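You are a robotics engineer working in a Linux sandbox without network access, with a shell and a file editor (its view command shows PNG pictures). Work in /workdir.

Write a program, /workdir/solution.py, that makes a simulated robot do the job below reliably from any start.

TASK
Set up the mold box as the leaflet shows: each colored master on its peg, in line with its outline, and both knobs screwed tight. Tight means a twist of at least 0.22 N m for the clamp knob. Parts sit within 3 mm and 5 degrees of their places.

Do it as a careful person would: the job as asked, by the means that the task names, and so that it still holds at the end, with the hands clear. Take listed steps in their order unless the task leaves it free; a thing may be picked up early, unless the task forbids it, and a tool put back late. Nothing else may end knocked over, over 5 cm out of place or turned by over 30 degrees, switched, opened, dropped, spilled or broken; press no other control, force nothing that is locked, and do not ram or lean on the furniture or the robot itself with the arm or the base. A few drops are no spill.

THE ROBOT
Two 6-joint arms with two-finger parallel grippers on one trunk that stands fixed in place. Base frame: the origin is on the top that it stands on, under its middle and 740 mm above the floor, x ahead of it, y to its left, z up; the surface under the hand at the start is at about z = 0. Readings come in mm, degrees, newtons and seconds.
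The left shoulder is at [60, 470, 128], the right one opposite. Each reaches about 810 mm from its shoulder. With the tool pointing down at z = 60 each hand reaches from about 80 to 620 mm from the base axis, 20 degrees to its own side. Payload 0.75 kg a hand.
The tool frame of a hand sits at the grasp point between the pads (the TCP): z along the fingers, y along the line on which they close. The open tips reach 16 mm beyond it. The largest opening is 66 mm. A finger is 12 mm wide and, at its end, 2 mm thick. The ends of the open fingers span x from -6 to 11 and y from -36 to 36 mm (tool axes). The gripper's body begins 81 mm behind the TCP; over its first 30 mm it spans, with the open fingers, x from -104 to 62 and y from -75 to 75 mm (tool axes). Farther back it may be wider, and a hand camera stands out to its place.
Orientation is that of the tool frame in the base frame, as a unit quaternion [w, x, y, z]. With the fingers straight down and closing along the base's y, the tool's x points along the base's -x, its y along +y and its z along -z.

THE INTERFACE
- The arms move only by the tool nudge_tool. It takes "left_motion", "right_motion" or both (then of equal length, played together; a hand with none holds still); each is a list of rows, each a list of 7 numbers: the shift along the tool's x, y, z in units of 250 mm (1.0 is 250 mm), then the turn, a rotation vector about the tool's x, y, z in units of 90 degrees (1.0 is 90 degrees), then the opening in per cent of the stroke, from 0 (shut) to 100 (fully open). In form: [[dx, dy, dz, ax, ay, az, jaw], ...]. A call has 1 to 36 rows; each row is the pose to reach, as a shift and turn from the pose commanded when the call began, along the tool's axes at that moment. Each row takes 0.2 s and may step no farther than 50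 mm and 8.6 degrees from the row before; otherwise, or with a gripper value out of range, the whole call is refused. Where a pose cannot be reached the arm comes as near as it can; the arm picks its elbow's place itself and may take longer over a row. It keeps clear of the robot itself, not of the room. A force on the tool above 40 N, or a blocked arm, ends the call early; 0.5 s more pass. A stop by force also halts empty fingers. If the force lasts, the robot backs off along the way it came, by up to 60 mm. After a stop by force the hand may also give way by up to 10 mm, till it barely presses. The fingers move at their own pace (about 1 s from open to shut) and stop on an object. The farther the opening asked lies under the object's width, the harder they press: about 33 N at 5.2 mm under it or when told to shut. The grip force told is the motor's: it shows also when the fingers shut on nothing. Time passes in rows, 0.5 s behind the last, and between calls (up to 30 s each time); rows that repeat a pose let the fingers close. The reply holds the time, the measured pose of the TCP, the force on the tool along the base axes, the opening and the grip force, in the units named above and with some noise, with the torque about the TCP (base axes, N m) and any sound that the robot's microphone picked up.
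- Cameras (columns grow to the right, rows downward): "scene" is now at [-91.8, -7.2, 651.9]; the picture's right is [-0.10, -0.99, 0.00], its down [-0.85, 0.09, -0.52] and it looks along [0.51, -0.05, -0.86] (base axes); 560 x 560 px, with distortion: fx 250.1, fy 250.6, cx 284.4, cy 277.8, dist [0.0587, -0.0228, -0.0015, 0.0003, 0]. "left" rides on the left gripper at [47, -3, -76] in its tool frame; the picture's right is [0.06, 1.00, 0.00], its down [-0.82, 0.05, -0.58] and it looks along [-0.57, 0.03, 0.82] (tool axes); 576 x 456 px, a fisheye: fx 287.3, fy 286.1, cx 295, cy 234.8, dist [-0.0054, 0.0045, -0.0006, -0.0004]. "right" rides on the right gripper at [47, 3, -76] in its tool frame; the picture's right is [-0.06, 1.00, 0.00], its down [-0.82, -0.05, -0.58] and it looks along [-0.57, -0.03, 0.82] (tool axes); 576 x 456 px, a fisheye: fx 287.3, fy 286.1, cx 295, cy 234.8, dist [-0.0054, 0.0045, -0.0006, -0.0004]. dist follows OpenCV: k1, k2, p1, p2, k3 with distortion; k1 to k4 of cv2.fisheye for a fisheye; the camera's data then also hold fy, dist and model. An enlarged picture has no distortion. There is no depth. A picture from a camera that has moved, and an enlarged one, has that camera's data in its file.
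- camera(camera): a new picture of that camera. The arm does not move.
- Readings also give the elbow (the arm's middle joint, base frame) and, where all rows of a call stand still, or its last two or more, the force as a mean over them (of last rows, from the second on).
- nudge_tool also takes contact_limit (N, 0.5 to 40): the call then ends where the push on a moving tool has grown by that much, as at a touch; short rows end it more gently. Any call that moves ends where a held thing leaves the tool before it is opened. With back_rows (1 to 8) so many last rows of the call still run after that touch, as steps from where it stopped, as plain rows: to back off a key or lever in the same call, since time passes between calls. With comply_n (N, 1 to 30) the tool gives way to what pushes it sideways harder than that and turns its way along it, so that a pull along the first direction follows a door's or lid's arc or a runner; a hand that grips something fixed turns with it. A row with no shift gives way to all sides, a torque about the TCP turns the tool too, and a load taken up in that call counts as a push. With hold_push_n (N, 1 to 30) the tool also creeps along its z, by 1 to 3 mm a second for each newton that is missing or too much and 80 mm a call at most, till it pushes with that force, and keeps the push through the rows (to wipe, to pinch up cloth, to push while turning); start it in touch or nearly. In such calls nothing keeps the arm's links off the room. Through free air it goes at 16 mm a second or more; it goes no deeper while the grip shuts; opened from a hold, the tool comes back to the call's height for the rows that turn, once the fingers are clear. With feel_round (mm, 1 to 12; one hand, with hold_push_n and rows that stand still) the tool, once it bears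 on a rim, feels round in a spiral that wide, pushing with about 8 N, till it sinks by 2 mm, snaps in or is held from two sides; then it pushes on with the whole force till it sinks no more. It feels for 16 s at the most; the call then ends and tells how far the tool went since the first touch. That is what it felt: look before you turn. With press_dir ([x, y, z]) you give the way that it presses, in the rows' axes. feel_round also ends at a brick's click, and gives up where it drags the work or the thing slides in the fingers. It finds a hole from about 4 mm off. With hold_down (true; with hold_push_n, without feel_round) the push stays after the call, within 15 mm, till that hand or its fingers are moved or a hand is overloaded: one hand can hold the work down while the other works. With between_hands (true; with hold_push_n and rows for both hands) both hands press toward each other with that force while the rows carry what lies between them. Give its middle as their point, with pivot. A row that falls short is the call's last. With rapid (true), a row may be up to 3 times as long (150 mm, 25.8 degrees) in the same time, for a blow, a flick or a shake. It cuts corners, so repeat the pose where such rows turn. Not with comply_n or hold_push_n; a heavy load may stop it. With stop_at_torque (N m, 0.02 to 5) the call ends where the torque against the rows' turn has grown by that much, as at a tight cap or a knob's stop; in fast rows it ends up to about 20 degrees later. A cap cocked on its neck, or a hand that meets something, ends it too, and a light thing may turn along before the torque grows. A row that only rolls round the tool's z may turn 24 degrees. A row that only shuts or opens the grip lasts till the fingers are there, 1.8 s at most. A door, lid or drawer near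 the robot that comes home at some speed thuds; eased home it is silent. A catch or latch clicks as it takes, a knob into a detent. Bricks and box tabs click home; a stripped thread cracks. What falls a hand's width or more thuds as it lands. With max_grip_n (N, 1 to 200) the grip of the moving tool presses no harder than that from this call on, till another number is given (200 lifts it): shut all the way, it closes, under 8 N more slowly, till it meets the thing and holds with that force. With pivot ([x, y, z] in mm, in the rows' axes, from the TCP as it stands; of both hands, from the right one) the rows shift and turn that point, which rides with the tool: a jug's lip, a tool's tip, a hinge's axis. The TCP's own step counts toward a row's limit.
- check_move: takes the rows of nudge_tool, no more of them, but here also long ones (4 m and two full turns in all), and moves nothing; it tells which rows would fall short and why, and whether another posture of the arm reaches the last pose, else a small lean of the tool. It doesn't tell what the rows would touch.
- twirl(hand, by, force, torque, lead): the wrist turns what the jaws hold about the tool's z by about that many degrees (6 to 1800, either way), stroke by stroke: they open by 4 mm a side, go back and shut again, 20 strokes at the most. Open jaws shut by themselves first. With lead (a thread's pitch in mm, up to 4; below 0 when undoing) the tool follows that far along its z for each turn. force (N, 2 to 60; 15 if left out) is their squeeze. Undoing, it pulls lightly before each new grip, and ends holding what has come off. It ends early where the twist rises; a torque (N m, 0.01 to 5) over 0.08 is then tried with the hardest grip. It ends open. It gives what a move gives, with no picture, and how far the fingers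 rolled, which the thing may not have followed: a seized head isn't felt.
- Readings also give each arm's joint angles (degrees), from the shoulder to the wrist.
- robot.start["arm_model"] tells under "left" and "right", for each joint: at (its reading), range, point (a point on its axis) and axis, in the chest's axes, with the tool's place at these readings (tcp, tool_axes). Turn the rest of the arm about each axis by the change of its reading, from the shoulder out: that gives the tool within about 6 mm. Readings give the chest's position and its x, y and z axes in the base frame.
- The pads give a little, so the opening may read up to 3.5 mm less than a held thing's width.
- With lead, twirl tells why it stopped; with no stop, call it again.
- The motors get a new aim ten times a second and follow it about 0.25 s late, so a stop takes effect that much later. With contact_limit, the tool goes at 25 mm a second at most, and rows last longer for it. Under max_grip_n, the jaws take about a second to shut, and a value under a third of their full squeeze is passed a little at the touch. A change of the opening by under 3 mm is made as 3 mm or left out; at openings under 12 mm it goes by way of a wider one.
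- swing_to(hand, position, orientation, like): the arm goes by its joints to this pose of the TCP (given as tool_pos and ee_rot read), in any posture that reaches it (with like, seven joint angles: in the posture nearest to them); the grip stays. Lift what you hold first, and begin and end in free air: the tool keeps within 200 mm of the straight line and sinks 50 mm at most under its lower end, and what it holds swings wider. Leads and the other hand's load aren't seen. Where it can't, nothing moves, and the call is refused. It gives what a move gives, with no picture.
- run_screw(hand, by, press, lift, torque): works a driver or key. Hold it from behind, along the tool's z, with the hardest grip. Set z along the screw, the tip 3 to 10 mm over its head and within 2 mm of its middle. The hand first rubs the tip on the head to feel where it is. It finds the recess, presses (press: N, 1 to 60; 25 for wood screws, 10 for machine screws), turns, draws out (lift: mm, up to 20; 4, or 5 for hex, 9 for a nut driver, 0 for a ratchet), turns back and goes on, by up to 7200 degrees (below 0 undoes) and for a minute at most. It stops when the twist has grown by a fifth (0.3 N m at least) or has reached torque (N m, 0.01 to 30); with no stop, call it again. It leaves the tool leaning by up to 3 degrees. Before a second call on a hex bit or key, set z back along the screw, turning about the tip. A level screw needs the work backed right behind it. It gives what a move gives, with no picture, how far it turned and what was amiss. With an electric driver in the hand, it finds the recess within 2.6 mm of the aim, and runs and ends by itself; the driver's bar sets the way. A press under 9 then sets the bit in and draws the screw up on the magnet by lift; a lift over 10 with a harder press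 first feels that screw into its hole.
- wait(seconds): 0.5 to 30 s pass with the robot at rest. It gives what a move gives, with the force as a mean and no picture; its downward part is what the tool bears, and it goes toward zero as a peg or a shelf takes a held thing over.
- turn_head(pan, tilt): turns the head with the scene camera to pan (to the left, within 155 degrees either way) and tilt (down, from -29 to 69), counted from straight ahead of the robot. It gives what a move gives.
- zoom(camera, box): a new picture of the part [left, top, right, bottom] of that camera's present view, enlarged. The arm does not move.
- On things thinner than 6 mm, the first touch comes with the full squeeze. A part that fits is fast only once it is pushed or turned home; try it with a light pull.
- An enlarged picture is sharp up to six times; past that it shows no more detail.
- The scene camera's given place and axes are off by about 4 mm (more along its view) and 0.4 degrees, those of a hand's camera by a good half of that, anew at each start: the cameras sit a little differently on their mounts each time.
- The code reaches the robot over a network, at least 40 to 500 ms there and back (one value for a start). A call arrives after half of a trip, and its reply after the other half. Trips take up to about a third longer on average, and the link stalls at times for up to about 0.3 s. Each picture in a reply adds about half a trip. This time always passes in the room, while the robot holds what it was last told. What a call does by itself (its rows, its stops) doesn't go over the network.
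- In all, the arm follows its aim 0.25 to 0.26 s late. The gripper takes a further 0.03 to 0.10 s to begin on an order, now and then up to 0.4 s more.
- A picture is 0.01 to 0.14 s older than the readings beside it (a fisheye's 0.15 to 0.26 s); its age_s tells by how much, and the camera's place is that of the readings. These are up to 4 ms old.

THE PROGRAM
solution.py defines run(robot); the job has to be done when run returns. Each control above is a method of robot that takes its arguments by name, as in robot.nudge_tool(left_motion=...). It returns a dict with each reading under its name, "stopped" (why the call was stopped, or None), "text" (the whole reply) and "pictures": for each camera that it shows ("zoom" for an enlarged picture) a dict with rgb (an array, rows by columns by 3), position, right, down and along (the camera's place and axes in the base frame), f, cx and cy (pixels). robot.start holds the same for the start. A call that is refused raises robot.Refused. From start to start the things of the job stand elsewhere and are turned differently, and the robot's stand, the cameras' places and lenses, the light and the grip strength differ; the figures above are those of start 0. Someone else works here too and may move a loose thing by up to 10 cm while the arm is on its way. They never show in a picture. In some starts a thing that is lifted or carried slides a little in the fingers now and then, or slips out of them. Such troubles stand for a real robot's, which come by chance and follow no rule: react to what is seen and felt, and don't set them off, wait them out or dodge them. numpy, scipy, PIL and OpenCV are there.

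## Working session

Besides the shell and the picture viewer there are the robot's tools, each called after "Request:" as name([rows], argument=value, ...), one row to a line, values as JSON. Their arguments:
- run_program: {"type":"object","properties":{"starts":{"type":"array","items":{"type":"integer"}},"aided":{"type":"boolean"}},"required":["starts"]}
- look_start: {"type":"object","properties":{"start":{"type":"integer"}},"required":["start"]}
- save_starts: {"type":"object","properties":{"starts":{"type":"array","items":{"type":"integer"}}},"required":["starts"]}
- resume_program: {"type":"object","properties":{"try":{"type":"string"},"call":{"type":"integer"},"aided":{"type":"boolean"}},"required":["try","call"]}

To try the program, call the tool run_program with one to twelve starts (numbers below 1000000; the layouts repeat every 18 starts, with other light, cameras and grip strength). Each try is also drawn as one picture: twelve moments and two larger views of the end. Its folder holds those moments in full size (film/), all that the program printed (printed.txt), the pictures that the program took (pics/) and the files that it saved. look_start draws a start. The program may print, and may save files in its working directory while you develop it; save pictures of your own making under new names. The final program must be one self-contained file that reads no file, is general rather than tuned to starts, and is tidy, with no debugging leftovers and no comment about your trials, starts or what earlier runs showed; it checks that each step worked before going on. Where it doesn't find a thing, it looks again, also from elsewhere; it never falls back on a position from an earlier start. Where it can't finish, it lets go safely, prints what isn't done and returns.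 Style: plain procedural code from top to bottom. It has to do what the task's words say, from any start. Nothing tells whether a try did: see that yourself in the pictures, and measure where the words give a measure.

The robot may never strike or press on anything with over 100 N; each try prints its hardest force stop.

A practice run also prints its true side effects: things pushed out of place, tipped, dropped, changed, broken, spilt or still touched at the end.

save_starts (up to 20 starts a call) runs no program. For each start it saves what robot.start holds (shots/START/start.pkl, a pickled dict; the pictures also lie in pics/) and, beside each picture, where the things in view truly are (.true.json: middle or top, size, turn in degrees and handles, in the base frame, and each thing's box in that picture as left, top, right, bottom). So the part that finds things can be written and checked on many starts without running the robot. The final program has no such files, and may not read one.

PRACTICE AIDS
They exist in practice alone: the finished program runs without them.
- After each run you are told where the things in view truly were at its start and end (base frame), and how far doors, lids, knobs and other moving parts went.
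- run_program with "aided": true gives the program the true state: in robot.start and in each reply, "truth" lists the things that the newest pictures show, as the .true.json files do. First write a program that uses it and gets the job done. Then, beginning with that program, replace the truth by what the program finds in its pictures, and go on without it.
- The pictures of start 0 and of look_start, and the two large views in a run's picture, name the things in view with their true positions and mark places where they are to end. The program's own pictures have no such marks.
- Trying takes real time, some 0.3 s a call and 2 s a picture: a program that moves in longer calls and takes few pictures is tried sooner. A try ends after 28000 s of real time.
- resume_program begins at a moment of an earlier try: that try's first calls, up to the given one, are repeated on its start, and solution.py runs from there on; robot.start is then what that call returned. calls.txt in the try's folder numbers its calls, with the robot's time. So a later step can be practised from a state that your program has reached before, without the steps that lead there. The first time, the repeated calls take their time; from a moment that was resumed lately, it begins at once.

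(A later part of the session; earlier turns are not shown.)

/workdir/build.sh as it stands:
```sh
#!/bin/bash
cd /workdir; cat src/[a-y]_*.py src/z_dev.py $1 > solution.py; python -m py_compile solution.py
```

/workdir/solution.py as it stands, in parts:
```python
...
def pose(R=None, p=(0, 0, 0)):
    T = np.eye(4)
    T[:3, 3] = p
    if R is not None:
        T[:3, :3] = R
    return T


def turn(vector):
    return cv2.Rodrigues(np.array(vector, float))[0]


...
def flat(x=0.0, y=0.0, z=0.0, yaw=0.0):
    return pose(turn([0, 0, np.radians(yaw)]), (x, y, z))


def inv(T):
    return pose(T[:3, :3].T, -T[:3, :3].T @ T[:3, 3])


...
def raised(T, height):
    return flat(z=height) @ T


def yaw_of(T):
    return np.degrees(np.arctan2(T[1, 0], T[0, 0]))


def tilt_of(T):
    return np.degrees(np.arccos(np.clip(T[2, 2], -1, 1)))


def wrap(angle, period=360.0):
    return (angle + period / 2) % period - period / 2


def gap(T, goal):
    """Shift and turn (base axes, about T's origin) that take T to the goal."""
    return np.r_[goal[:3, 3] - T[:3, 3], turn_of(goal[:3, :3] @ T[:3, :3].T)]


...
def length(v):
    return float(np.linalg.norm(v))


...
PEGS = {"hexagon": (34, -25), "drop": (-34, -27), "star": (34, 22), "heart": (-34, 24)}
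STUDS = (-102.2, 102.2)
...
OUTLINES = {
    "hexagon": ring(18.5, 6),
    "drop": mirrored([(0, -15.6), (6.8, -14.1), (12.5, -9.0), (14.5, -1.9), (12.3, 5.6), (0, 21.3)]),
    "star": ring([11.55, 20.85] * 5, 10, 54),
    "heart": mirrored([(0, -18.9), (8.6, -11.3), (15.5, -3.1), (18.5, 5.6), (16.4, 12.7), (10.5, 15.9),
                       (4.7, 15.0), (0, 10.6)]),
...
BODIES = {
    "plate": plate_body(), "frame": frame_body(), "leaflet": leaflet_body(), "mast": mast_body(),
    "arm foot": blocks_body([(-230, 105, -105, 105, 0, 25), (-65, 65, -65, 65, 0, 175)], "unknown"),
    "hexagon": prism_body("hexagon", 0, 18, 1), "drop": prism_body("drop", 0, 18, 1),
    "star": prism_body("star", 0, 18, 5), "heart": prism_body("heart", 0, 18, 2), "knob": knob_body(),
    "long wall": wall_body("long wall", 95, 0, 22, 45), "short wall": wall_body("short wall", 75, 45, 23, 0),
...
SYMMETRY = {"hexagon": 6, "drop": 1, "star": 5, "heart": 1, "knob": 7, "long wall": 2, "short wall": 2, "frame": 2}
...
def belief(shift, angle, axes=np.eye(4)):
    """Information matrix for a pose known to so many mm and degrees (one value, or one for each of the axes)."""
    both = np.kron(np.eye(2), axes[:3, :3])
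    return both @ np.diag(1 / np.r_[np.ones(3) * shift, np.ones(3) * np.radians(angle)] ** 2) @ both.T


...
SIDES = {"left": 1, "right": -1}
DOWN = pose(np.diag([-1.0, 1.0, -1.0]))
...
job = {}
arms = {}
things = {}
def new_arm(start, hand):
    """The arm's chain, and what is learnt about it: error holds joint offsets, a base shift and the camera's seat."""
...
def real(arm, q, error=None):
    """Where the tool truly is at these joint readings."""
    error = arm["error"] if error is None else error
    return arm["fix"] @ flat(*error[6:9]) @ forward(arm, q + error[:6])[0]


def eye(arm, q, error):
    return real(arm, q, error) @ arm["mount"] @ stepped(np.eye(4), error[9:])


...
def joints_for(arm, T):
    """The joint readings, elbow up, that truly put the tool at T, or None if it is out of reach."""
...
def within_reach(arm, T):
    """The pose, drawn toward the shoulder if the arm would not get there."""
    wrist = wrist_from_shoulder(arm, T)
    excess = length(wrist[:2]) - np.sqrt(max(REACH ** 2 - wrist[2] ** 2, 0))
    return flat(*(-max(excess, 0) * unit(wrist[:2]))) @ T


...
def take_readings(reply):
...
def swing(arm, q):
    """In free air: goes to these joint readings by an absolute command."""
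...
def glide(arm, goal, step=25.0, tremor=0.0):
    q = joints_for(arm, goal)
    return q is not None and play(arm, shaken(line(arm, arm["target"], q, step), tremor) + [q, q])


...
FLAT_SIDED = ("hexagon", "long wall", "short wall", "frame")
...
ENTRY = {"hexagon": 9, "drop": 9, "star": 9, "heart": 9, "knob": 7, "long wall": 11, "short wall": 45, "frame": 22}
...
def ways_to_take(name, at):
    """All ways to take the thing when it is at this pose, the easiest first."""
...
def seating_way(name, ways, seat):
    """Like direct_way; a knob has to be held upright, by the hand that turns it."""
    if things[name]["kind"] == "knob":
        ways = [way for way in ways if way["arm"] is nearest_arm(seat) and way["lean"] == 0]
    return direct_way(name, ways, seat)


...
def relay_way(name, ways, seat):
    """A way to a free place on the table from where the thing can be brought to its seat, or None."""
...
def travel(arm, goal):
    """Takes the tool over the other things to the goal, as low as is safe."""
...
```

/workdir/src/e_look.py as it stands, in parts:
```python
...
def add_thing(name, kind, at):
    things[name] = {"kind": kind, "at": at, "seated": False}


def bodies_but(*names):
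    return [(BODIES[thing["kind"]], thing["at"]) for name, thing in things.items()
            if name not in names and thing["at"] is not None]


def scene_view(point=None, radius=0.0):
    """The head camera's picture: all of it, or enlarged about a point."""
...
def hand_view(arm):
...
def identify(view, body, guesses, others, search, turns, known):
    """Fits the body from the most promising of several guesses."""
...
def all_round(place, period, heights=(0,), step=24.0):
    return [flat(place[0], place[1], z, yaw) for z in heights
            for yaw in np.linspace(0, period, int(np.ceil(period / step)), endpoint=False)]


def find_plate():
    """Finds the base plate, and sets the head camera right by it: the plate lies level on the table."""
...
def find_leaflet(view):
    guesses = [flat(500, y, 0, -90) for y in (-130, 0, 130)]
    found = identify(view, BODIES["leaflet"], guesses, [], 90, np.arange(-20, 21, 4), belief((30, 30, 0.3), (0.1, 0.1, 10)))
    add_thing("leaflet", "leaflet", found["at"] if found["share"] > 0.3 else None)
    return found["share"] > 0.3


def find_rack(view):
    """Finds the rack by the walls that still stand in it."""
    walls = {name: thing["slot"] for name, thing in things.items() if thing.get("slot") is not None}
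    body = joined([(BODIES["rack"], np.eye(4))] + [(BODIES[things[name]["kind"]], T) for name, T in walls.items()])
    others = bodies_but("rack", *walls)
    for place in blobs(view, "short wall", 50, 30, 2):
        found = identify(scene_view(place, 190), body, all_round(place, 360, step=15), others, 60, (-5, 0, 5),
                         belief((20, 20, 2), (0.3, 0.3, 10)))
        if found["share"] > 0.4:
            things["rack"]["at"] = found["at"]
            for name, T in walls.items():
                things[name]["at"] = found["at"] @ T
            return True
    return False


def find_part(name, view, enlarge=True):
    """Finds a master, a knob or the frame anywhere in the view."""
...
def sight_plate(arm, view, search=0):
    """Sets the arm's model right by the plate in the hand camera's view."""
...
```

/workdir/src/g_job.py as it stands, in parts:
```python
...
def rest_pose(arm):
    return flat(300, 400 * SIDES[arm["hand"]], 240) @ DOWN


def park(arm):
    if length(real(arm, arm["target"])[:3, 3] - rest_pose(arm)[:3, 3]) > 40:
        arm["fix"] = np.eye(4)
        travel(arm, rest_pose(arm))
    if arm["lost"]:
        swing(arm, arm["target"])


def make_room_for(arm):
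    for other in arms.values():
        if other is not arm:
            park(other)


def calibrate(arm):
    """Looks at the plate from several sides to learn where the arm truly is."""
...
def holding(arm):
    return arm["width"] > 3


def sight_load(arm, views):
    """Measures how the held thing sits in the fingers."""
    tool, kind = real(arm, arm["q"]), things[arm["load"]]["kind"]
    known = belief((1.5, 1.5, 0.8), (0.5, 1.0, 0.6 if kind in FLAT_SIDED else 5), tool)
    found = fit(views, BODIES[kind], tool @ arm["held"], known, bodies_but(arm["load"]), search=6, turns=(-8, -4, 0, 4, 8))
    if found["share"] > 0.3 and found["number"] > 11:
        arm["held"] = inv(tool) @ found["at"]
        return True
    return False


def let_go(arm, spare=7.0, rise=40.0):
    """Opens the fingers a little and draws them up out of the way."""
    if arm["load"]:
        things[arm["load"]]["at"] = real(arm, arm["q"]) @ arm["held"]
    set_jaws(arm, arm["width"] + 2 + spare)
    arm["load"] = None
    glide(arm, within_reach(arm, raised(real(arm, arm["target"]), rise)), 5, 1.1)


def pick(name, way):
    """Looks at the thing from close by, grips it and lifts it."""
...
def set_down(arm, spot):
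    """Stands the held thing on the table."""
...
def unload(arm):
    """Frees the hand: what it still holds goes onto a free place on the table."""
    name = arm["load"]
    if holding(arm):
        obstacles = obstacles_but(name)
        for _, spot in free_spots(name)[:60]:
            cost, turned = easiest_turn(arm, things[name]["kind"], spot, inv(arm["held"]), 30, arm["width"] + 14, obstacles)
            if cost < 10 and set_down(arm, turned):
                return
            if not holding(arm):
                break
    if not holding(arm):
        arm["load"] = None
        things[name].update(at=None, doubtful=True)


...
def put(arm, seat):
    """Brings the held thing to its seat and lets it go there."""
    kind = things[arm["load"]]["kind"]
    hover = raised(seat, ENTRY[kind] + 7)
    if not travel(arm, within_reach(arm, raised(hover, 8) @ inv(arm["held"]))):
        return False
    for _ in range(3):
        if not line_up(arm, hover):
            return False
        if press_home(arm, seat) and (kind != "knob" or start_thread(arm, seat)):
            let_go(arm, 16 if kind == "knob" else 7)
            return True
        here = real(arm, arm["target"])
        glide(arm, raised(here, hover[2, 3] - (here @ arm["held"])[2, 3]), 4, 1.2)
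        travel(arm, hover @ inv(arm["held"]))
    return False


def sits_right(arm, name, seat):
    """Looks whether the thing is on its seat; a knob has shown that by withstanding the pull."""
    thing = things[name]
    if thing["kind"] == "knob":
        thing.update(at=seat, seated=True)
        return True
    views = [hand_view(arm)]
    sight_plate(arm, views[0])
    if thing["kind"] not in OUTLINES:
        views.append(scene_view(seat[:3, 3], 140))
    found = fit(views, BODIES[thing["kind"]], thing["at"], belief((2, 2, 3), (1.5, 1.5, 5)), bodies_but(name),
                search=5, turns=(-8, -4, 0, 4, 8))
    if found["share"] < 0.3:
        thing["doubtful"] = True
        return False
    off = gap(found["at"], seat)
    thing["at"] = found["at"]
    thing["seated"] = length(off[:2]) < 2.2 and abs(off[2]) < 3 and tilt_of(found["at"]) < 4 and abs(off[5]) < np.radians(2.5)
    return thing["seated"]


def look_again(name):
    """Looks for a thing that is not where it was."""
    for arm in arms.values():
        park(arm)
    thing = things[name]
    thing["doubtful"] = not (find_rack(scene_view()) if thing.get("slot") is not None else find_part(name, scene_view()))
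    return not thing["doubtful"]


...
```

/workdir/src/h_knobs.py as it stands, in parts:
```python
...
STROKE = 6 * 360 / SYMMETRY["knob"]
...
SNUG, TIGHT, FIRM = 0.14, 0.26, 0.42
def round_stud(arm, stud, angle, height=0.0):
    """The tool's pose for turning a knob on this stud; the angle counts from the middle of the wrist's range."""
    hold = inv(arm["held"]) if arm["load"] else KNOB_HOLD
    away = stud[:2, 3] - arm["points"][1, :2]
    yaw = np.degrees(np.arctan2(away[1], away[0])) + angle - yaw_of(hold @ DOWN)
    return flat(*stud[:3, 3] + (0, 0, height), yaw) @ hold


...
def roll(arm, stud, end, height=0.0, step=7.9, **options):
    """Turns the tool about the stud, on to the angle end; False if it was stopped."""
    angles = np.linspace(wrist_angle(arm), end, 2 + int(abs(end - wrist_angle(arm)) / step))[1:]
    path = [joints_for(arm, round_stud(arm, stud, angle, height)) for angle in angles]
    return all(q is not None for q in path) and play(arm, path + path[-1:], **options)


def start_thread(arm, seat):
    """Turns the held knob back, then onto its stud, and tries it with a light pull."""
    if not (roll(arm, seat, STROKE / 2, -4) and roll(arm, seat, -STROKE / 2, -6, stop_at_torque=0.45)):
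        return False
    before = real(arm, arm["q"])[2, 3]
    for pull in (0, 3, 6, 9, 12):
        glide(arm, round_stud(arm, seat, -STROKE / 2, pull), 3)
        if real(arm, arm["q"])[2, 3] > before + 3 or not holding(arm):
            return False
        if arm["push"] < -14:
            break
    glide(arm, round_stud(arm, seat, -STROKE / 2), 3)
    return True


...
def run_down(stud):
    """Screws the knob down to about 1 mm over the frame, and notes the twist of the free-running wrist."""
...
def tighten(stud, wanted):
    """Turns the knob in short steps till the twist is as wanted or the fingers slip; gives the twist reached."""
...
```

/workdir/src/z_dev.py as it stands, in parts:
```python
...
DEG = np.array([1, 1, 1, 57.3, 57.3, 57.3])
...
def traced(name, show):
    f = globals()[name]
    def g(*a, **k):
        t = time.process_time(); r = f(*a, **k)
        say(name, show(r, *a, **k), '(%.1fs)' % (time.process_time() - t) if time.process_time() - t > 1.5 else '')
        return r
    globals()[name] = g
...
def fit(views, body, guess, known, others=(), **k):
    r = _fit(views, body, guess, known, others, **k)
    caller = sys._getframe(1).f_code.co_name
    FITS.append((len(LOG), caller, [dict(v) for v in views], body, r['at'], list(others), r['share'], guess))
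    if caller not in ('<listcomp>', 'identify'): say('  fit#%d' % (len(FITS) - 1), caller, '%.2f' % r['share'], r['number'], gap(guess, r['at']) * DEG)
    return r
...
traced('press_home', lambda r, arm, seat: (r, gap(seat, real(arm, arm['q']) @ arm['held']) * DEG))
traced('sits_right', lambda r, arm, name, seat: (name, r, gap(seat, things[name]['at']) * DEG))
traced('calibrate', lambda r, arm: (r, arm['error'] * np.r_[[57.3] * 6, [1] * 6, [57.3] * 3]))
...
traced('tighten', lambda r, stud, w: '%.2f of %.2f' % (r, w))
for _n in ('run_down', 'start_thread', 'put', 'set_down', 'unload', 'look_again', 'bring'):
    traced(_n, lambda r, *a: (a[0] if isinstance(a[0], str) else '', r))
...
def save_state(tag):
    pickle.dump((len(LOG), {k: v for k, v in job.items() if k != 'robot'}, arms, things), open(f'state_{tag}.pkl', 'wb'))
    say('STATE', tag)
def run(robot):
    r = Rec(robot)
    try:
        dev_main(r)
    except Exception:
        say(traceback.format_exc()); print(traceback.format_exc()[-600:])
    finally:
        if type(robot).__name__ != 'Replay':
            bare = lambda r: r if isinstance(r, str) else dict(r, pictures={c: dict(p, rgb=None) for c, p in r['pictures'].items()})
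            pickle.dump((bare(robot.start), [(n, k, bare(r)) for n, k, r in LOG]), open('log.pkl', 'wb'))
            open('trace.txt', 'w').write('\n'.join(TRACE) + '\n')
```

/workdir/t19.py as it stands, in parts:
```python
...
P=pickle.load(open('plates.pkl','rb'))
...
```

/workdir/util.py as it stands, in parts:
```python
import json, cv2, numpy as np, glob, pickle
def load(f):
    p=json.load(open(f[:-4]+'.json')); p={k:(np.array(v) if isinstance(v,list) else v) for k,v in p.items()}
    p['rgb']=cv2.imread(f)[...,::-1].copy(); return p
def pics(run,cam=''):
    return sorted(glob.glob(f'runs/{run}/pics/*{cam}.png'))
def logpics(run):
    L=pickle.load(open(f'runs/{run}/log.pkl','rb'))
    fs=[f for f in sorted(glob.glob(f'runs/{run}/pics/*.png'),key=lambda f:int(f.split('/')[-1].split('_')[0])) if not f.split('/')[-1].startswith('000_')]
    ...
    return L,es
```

View /workdir/pics/a.png

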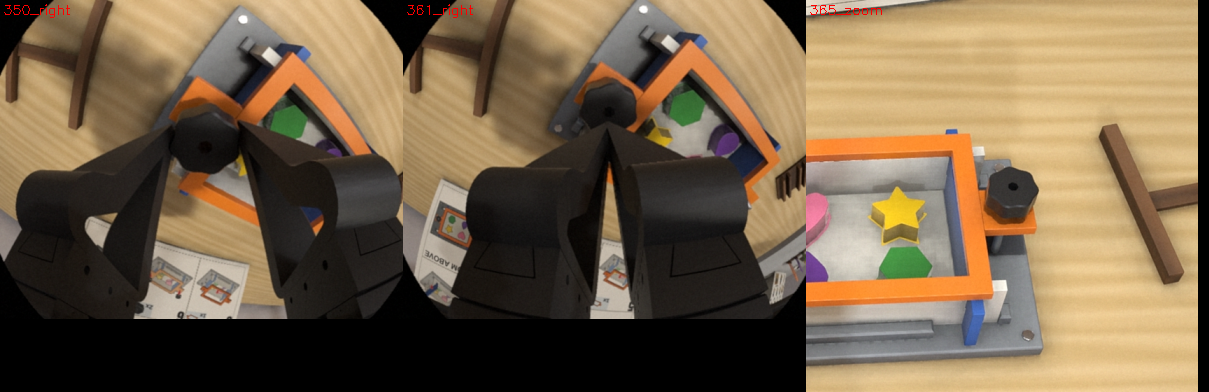

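```bash
cd /workdir; python - <<'E'
def sub(p,a,b):
    s=open(p).read(); assert s.count(a)==1,(p,a,s.count(a)); open(p,'w').write(s.replace(a,b))
def between(p,a,b,new):
    s=open(p).read(); i=s.index(a); j=s.index(b,i) if b else len(s); open(p,'w').write(s[:i]+new+s[j:])
H='src/h_knobs.py'; G='src/g_job.py'; L='src/e_look.py'
sub(H,'''    """Turns the held knob back, then onto its stud, and tries it with a light pull."""
    if not (roll(arm, seat, STROKE / 2, -4) and roll(arm, seat, -STROKE / 2, -6, stop_at_torque=0.45)):''','''    """Turns the held knob onto its stud, and tries it with a light pull."""
    if not roll(arm, seat, -STROKE / 2, -5, stop_at_torque=0.45):''')
sub(G,'''    hover = raised(seat, ENTRY[kind] + 7)
    if not travel''','''    if kind == "knob":
        seat = flat(*seat[:3, 3], yaw_of(round_stud(arm, seat, 130) @ arm["held"]))
    hover = raised(seat, ENTRY[kind] + 7)
    if not travel''')
sub(L,'things[name] = {"kind": kind, "at": at, "seated": False}','things[name] = {"kind": kind, "at": at, "seated": False, "doubtful": False, "slot": None}')
s=open(L).read().replace('thing.get("slot")','thing["slot"]'); open(L,'w').write(s)
between(G,'def park(arm)','def make_room_for','''def park(arm):
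    """Takes the hand out of the way, and renews its command if a stop has blurred that."""
    if length(real(arm, arm["target"])[:3, 3] - rest_pose(arm)[:3, 3]) > 40:
        arm["fix"] = np.eye(4)
        if not travel(arm, rest_pose(arm)):
            glide(arm, within_reach(arm, raised(real(arm, arm["target"]), 130)))
            arm["lost"] = True
    if arm["lost"]:
        swing(arm, joints_for(arm, rest_pose(arm)))


''')
between(G,'def sight_load','def let_go','''def sight_load(arm, views):
    """Measures how the held thing sits in the fingers, where it may have slid."""
    tool, kind, others = real(arm, arm["q"]), things[arm["load"]]["kind"], bodies_but(arm["load"])
    twist = 0.6 if kind in FLAT_SIDED else 5
    found = fit(views, BODIES[kind], tool @ arm["held"], belief((1.5, 1.5, 0.8), (0.5, 1.0, twist), tool), others,
                search=6, turns=(-8, -4, 0, 4, 8))
    for down, pitch in [(down, pitch) for down in (0, 5) for pitch in (0, -5, 5, -11, 11)] if found["share"] < 0.7 else []:
        slide = flat(3, 0, 8 + down) @ pose(turn([0, np.radians(pitch), 0])) @ flat(-3, 0, -8)
        slid = fit(views, BODIES[kind], tool @ slide @ arm["held"], belief((4, 1.5, 4), (0.5, 4, twist), tool), others, search=8)
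        if slid["share"] > found["share"] + 0.1 and slid["number"] > found["number"]:
            found = slid
    if found["share"] > 0.3 and found["number"] > 20:
        arm["held"] = inv(tool) @ found["at"]
        return True
    return False


''')
between(G,'def sits_right',None,'''def is_at(name, seat, at):
    """Whether the thing at this pose sits on its seat."""
    kind = things[name]["kind"]
    off, askew = at[:3, 3] - seat[:3, 3], wrap(yaw_of(at) - yaw_of(seat), 360 / SYMMETRY[kind])
    return length(off[:2]) < 2.4 and abs(off[2]) < 3.3 and tilt_of(at) < 4 and (abs(askew) < 3 or kind == "knob")


def check_seat(arm, name, seat):
    """Looks from close by whether the thing is on its seat; a knob has shown that by withstanding the pull."""
    thing = things[name]
    if thing["kind"] == "knob":
        thing.update(at=seat, seated=True)
        return
    views = [hand_view(arm)]
    sight_plate(arm, views[0])
    if thing["kind"] not in OUTLINES:
        views.append(scene_view(seat[:3, 3], 140))
    found = fit(views, BODIES[thing["kind"]], thing["at"], belief((2, 2, 2), (1.5, 1.5, 5)), bodies_but(name),
                search=5, turns=(-8, -4, 0, 4, 8))
    if found["share"] > 0.35 and is_at(name, seat, found["at"]):
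        thing.update(at=seat, seated=True)
    else:
        thing["doubtful"] = True


def find_near_seat(name, seat):
    """With the hands away: whether the head camera finds the thing on or about its seat."""
    kind = things[name]["kind"]
    view = scene_view(seat[:3, 3], 40 if kind in OUTLINES else 130)
    guesses = all_round(seat[:3, 3], 360 / SYMMETRY[kind], (seat[2, 3],), 16) if kind in OUTLINES else [seat]
    guesses += [seat, raised(seat, ENTRY[kind])]
    found = identify(view, BODIES[kind], guesses, bodies_but(name), 8, (-4, 0, 4), belief((4, 4, 1.5), (2, 2, 8)))
    if found["share"] < 0.5 or found["number"] < 20:
        return False
    seated = is_at(name, seat, found["at"])
    things[name].update(at=seat if seated else found["at"], seated=seated)
    return True


def search_by_hand(name):
    """Looks over the table with the hand cameras."""
    for arm in arms.values():
        side = SIDES[arm["hand"]]
        for x, y, yaw in ((330, 250, 0), (200, 220, -130), (250, 80, -70)):
            if travel(arm, within_reach(arm, flat(x, y * side, 170, yaw * side) @ DOWN)):
                if find_part(name, hand_view(arm), enlarge=False):
                    return True
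        park(arm)
    return False


def look_again(name, seat):
    """Looks for a thing that is not where it was."""
    for arm in arms.values():
        park(arm)
    thing = things[name]
    if thing["slot"] is not None:
        found = find_rack(scene_view())
    else:
        found = find_near_seat(name, seat) or find_part(name, scene_view()) or search_by_hand(name)
    thing["doubtful"] = not found
    return found


def review_table():
    """Finds the loose parts anew, since someone may have moved one."""
    for arm in arms.values():
        park(arm)
    view = scene_view()
    for name, thing in things.items():
        if thing["kind"] in OUTLINES and not thing["seated"] and thing["at"] is not None and thing["at"][2, 3] < 8:
            close = scene_view(thing["at"][:3, 3], 30)
            found = fit([close], BODIES[thing["kind"]], thing["at"], belief((10, 10, 2), (0.3, 0.3, 8)), bodies_but(name), search=14)
            if found["share"] < 0.4:
                find_part(name, view)


def bring(name, seat):
    """Gets one part onto its seat, by way of a free place on the table where one grip does not serve."""
    thing = things[name]
    for _ in range(7):
        if thing["seated"]:
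            break
        if thing["doubtful"] or thing["at"] is None:
            if not look_again(name, seat) or thing["seated"]:
                continue
        for arm in arms.values():
            if arm["lost"]:
                park(arm)
        ways = ways_to_take(name, thing["at"])
        way, relay = seating_way(name, ways, seat), None
        if way is None or way["cost"] > 8:
            review_table()
            relay = relay_way(name, ways_to_take(name, thing["at"]), seat)
        if relay and (way is None or relay["cost"] + 4 < way["cost"]):
            if pick(name, relay):
                set_down(relay["arm"], relay["to"])
        elif way is None:
            thing["doubtful"] = True
        elif pick(name, way) and put(way["arm"], way["to"]):
            check_seat(way["arm"], name, way["to"])
        for arm in arms.values():
            if arm["load"]:
                unload(arm)
            if arm["load"]:
                return False
    return thing["seated"]
''')
sub(G,'''    if not holding(arm):
        arm["load"] = None
        things[name].update(at=None, doubtful=True)''','''    if not holding(arm):
        arm["load"] = None
        things[name].update(at=None, doubtful=True)
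        glide(arm, within_reach(arm, raised(real(arm, arm["target"]), 40)), 8)''')
D='src/z_dev.py'
sub(D,"traced('sits_right', lambda r, arm, name, seat: (name, r, gap(seat, things[name]['at']) * DEG))","traced('check_seat', lambda r, arm, name, seat: (name, things[name]['seated'], gap(seat, FITS[-1][4]) * DEG if 'knob' not in name else ''))")
sub(D,"'look_again', 'bring'):","'look_again', 'find_near_seat', 'search_by_hand', 'review_table', 'bring'):")
sub(D,"def run(robot):\n    r = Rec","dev_main = run\n_bring = bring\ndef bring(name, seat):\n    r = _bring(name, seat); save_state(name.replace(' ', '')); return r\ndef run(robot):\n    r = Rec")
E
cat > src/i_run.py <<'E'


# ---------------------------------------------------------------- the job

def begin(robot):
    things.clear()
    job.update({"robot": robot, "scene fix": np.eye(4)})
    arms.update({hand: new_arm(robot.start, hand) for hand in SIDES})
    take_readings(robot.start)
    add_thing("mast", "mast", np.eye(4))
    for hand, arm in arms.items():
        add_thing(hand + " foot", "arm foot", flat(*arm["points"][0, :2]))
        swing(arm, joints_for(arm, rest_pose(arm)))


def survey():
    """Finds the plate and what stands round it; False without the plate."""
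    pan, tilt = job["robot"].start["head pan, tilt"]
    for aside in (12, -12, 0, None):
        if find_plate():
            break
        if aside is None:
            return False
        job["robot"].turn_head(pan=pan + aside, tilt=tilt)
    view = scene_view()
    find_leaflet(view) or find_leaflet(scene_view())
    add_thing("rack", "rack", None)
    for name, y in (("short wall 1", -63), ("long wall 1", -21), ("short wall 2", 21), ("long wall 2", 63)):
        add_thing(name, name[:-2], None)
        things[name]["slot"] = flat(0, y, 6)
    find_rack(view) or find_rack(scene_view())
    for name in ("frame", *PEGS, "knob 1", "knob 2"):
        add_thing(name, name.split()[0], None)
        find_part(name, view) or find_part(name, scene_view())
    add_thing("rest", "rest", None if things["frame"]["at"] is None else raised(things["frame"]["at"], -14))
    return True


def build_box():
    """Does the leaflet's steps in their order; gives what is not done, or None."""
    if not survey():
        return "the base plate was not found, so nothing was set up"
    for hand, arm in arms.items():
        if not (calibrate(arm) or calibrate(arm)):
            return f"the {hand} camera did not find the base plate, so nothing was set up"
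    plate = things["plate"]["at"]
    seats = {kind: plate @ flat(*peg, 16) for kind, peg in PEGS.items()}
    seats.update({"long wall 2": plate @ flat(0, 54.5, 10), "long wall 1": plate @ flat(0, -54.5, 10),
                  "short wall 2": plate @ flat(74.5, 0, 10, 90), "short wall 1": plate @ flat(-74.5, 0, 10, 90),
                  "frame": plate @ flat(0, 0, 55)})
    for name, seat in seats.items():
        if not bring(name, seat):
            return f"the {things[name]['kind']} is not in its place, and the steps after it are left"

    # one knob tightened alone would lever the frame up, so both go on first and are tightened in turn
    studs = sorted((plate @ flat(x, 0, 63) for x in STUDS), key=lambda stud: stud[1, 3])
    knobs = sorted(("knob 1", "knob 2"), key=lambda name: 0 if things[name]["at"] is None else things[name]["at"][1, 3])
    for name, stud in zip(knobs, studs):
        if not (bring(name, raised(stud, 6.6)) and (run_down(stud) or run_down(stud))):
            return "a knob is not on its stud, and the knobs are not tightened"
    tighten(studs[1], SNUG)
    twists = [tighten(studs[0], FIRM)]
    for stud in studs[::-1] * 3:
        twists.append(tighten(stud, FIRM))
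        if len(twists) > 2 and min(twists[-2:]) >= TIGHT:
            break
    else:
        return "the knobs did not get tight"

    for arm in arms.values():
        park(arm)
    for name in ("frame", *PEGS):
        if find_near_seat(name, seats[name]) and not things[name]["seated"]:
            return f"the {name} has left its place"
    return None


def clear_hands():
    for arm in arms.values():
        if arm["load"]:
            unload(arm)
        if holding(arm) and arm["jaw"] == 0:
            let_go(arm, 16)
        park(arm)


def run(robot):
    try:
        begin(robot)
        left = build_box()
    except robot.Refused as refusal:
        left = f"the robot refused a move ({refusal})"
    try:
        clear_hands()
    except robot.Refused as refusal:
        left = f"{left or 'the box is set up'}; the hands are not clear ({refusal})"
    print(f"Not done: {left}." if left else "The mold box is set up and both knobs are tight.")
E
: > empty.py; ./build.sh empty.py; python - <<'E'
import pickle
s=pickle.load(open('/workdir/shots/0/start.pkl','rb')); print(s['head pan, tilt'])
E
python -m pyflakes solution.py 2>&1 | head; grep -n "seats()" *.py | grep -v solution | head -3
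```

```text
[-6.0, 58.8]
python3.13: No module named pyflakes
main2.py:7:    for name,seat in seats():
t19.py:17:    for n,seat in seats()+[(k,P[i]@flat(x,0,73)) for k,x in zip(ks,STUDS)]:
```

```bash
cd /workdir; cat t19.py
```

```text
from geo import *
import time
# offline: blobs and planner on truth layouts
P=pickle.load(open('plates.pkl','rb'))
for i in range(18):
    s=pickle.load(open(f'shots/{i}/start.pkl','rb')); things.clear()
    for h in SIDES: arms[h]=new_arm(s,h)
    add_thing("mast", "mast", np.eye(4))
    for hand, arm in arms.items(): add_thing(hand + " foot", "arm foot", flat(*arm["points"][0, :2]))
    add_thing('plate','plate',P[i]); cnt={}
    for t in sorted(truth_of(i),key=lambda t:t['centre'][0]):
        k=t['name'].replace(' master','').replace('clamp ','').replace('wall rack','rack').replace('frame rest','rest'); n=k
        if k in('knob','long wall','short wall'): cnt[k]=cnt.get(k,0)+1; n=f'{k} {cnt[k]}'
        add_thing(n,k,flat(*t['centre'][:2],t['foot_top_z'][0],t['yaw'])@flat(0,-96.5*(k=='leaflet')))
    ks=sorted(['knob 1','knob 2'],key=lambda n:-things[n]['at'][1,3])
    out=[]; t0=time.time()
    for n,seat in seats()+[(k,P[i]@flat(x,0,73)) for k,x in zip(ks,STUDS)]:
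        ways=ways_to_take(n,things[n]['at']); w=direct_way(n,ways,seat); f=lambda w:'-' if w is None else '%s%d/%.0f'%(w['arm']['hand'][0],round(tilt_of(w['hold']@DOWN)),w['cost'])
        o=n[:2]+n[-1]*n[-1].isdigit()+':'+f(w)
        if w is None or w['cost']>8:
            r=relay_way(n,ways,seat); o+='>'+f(r)+('' if r is None else '(%d,%d)'%tuple(r['to'][:2,3]))
        out.append(o); things[n]['at']=seat
    print(i,' '.join(out),'%.0fs'%(time.time()-t0))
```

```bash
cd /workdir; python - <<'E'
s=open('t19.py').read()
a=s.index("    for n,seat in seats()"); b=s.index("        ways=")
s=s[:a]+'''    pl=P[i]
    for k,peg in PEGS.items(): things[k]['at']=pl@flat(*peg,16)
    for n,T in (("long wall 2",flat(0,54.5,10)),("long wall 1",flat(0,-54.5,10)),("short wall 2",flat(74.5,0,10,90)),("short wall 1",flat(-74.5,0,10,90)),("frame",flat(0,0,55))): things[n]['at']=pl@T
    for n,seat in zip(ks[::-1],sorted((pl@flat(x,0,69.6) for x in STUDS),key=lambda T:T[1,3])):
'''+s[b:].replace('w=direct_way','w=seating_way')
open('t24.py','w').write(s)
E
head -8 geo.py; timeout 560 python t24.py
```

```text
import glob
exec(''.join(open(f).read() for f in sorted(glob.glob('/workdir/src/[a-y]_*.py'))))
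from util import *
np.set_printoptions(precision=2,suppress=True,linewidth=200)
def overlay(view,items,others=(),scale=1):
    im=cv2.resize(view['rgb'],None,fx=scale,fy=scale,interpolation=cv2.INTER_CUBIC)
    for k,(body,T) in enumerate(items):
        if not body['edges']: continue
0 kn2:->l0/1(100,-60) kn1:l0/0 2s
1 kn2:r0/1 kn1:l0/0 1s
2 kn1:->l0/1(120,-30) kn2:l0/0 2s
3 kn1:->l14/2(120,-30) kn2:l0/0 2s
4 kn1:->l0/1(120,-30) kn2:->l14/2(120,-30) 4s
5 kn2:->l0/1(120,-30) kn1:l0/0 2s
6 kn2:r0/2 kn1:l0/0 2s
7 kn1:r0/3 kn2:l0/0 1s
8 kn2:->l14/2(120,-30) kn1:->l14/2(120,-30) 4s
9 kn2:->l0/1(100,-60) kn1:l0/0 2s
10 kn2:->l0/1(120,-30) kn1:l0/0 3s
11 kn2:r0/2 kn1:l0/0 1s
12 kn1:->l0/1(120,-30) kn2:l0/0 2s
13 kn1:->l14/2(120,-30) kn2:l0/5 2s
14 kn1:->l0/1(120,-30) kn2:l0/0 2s
15 kn1:r0/1 kn2:l0/1 1s
16 kn2:->l0/1(100,-60) kn1:l0/0 3s
17 kn1:r0/0 kn2:l0/0 1s
```

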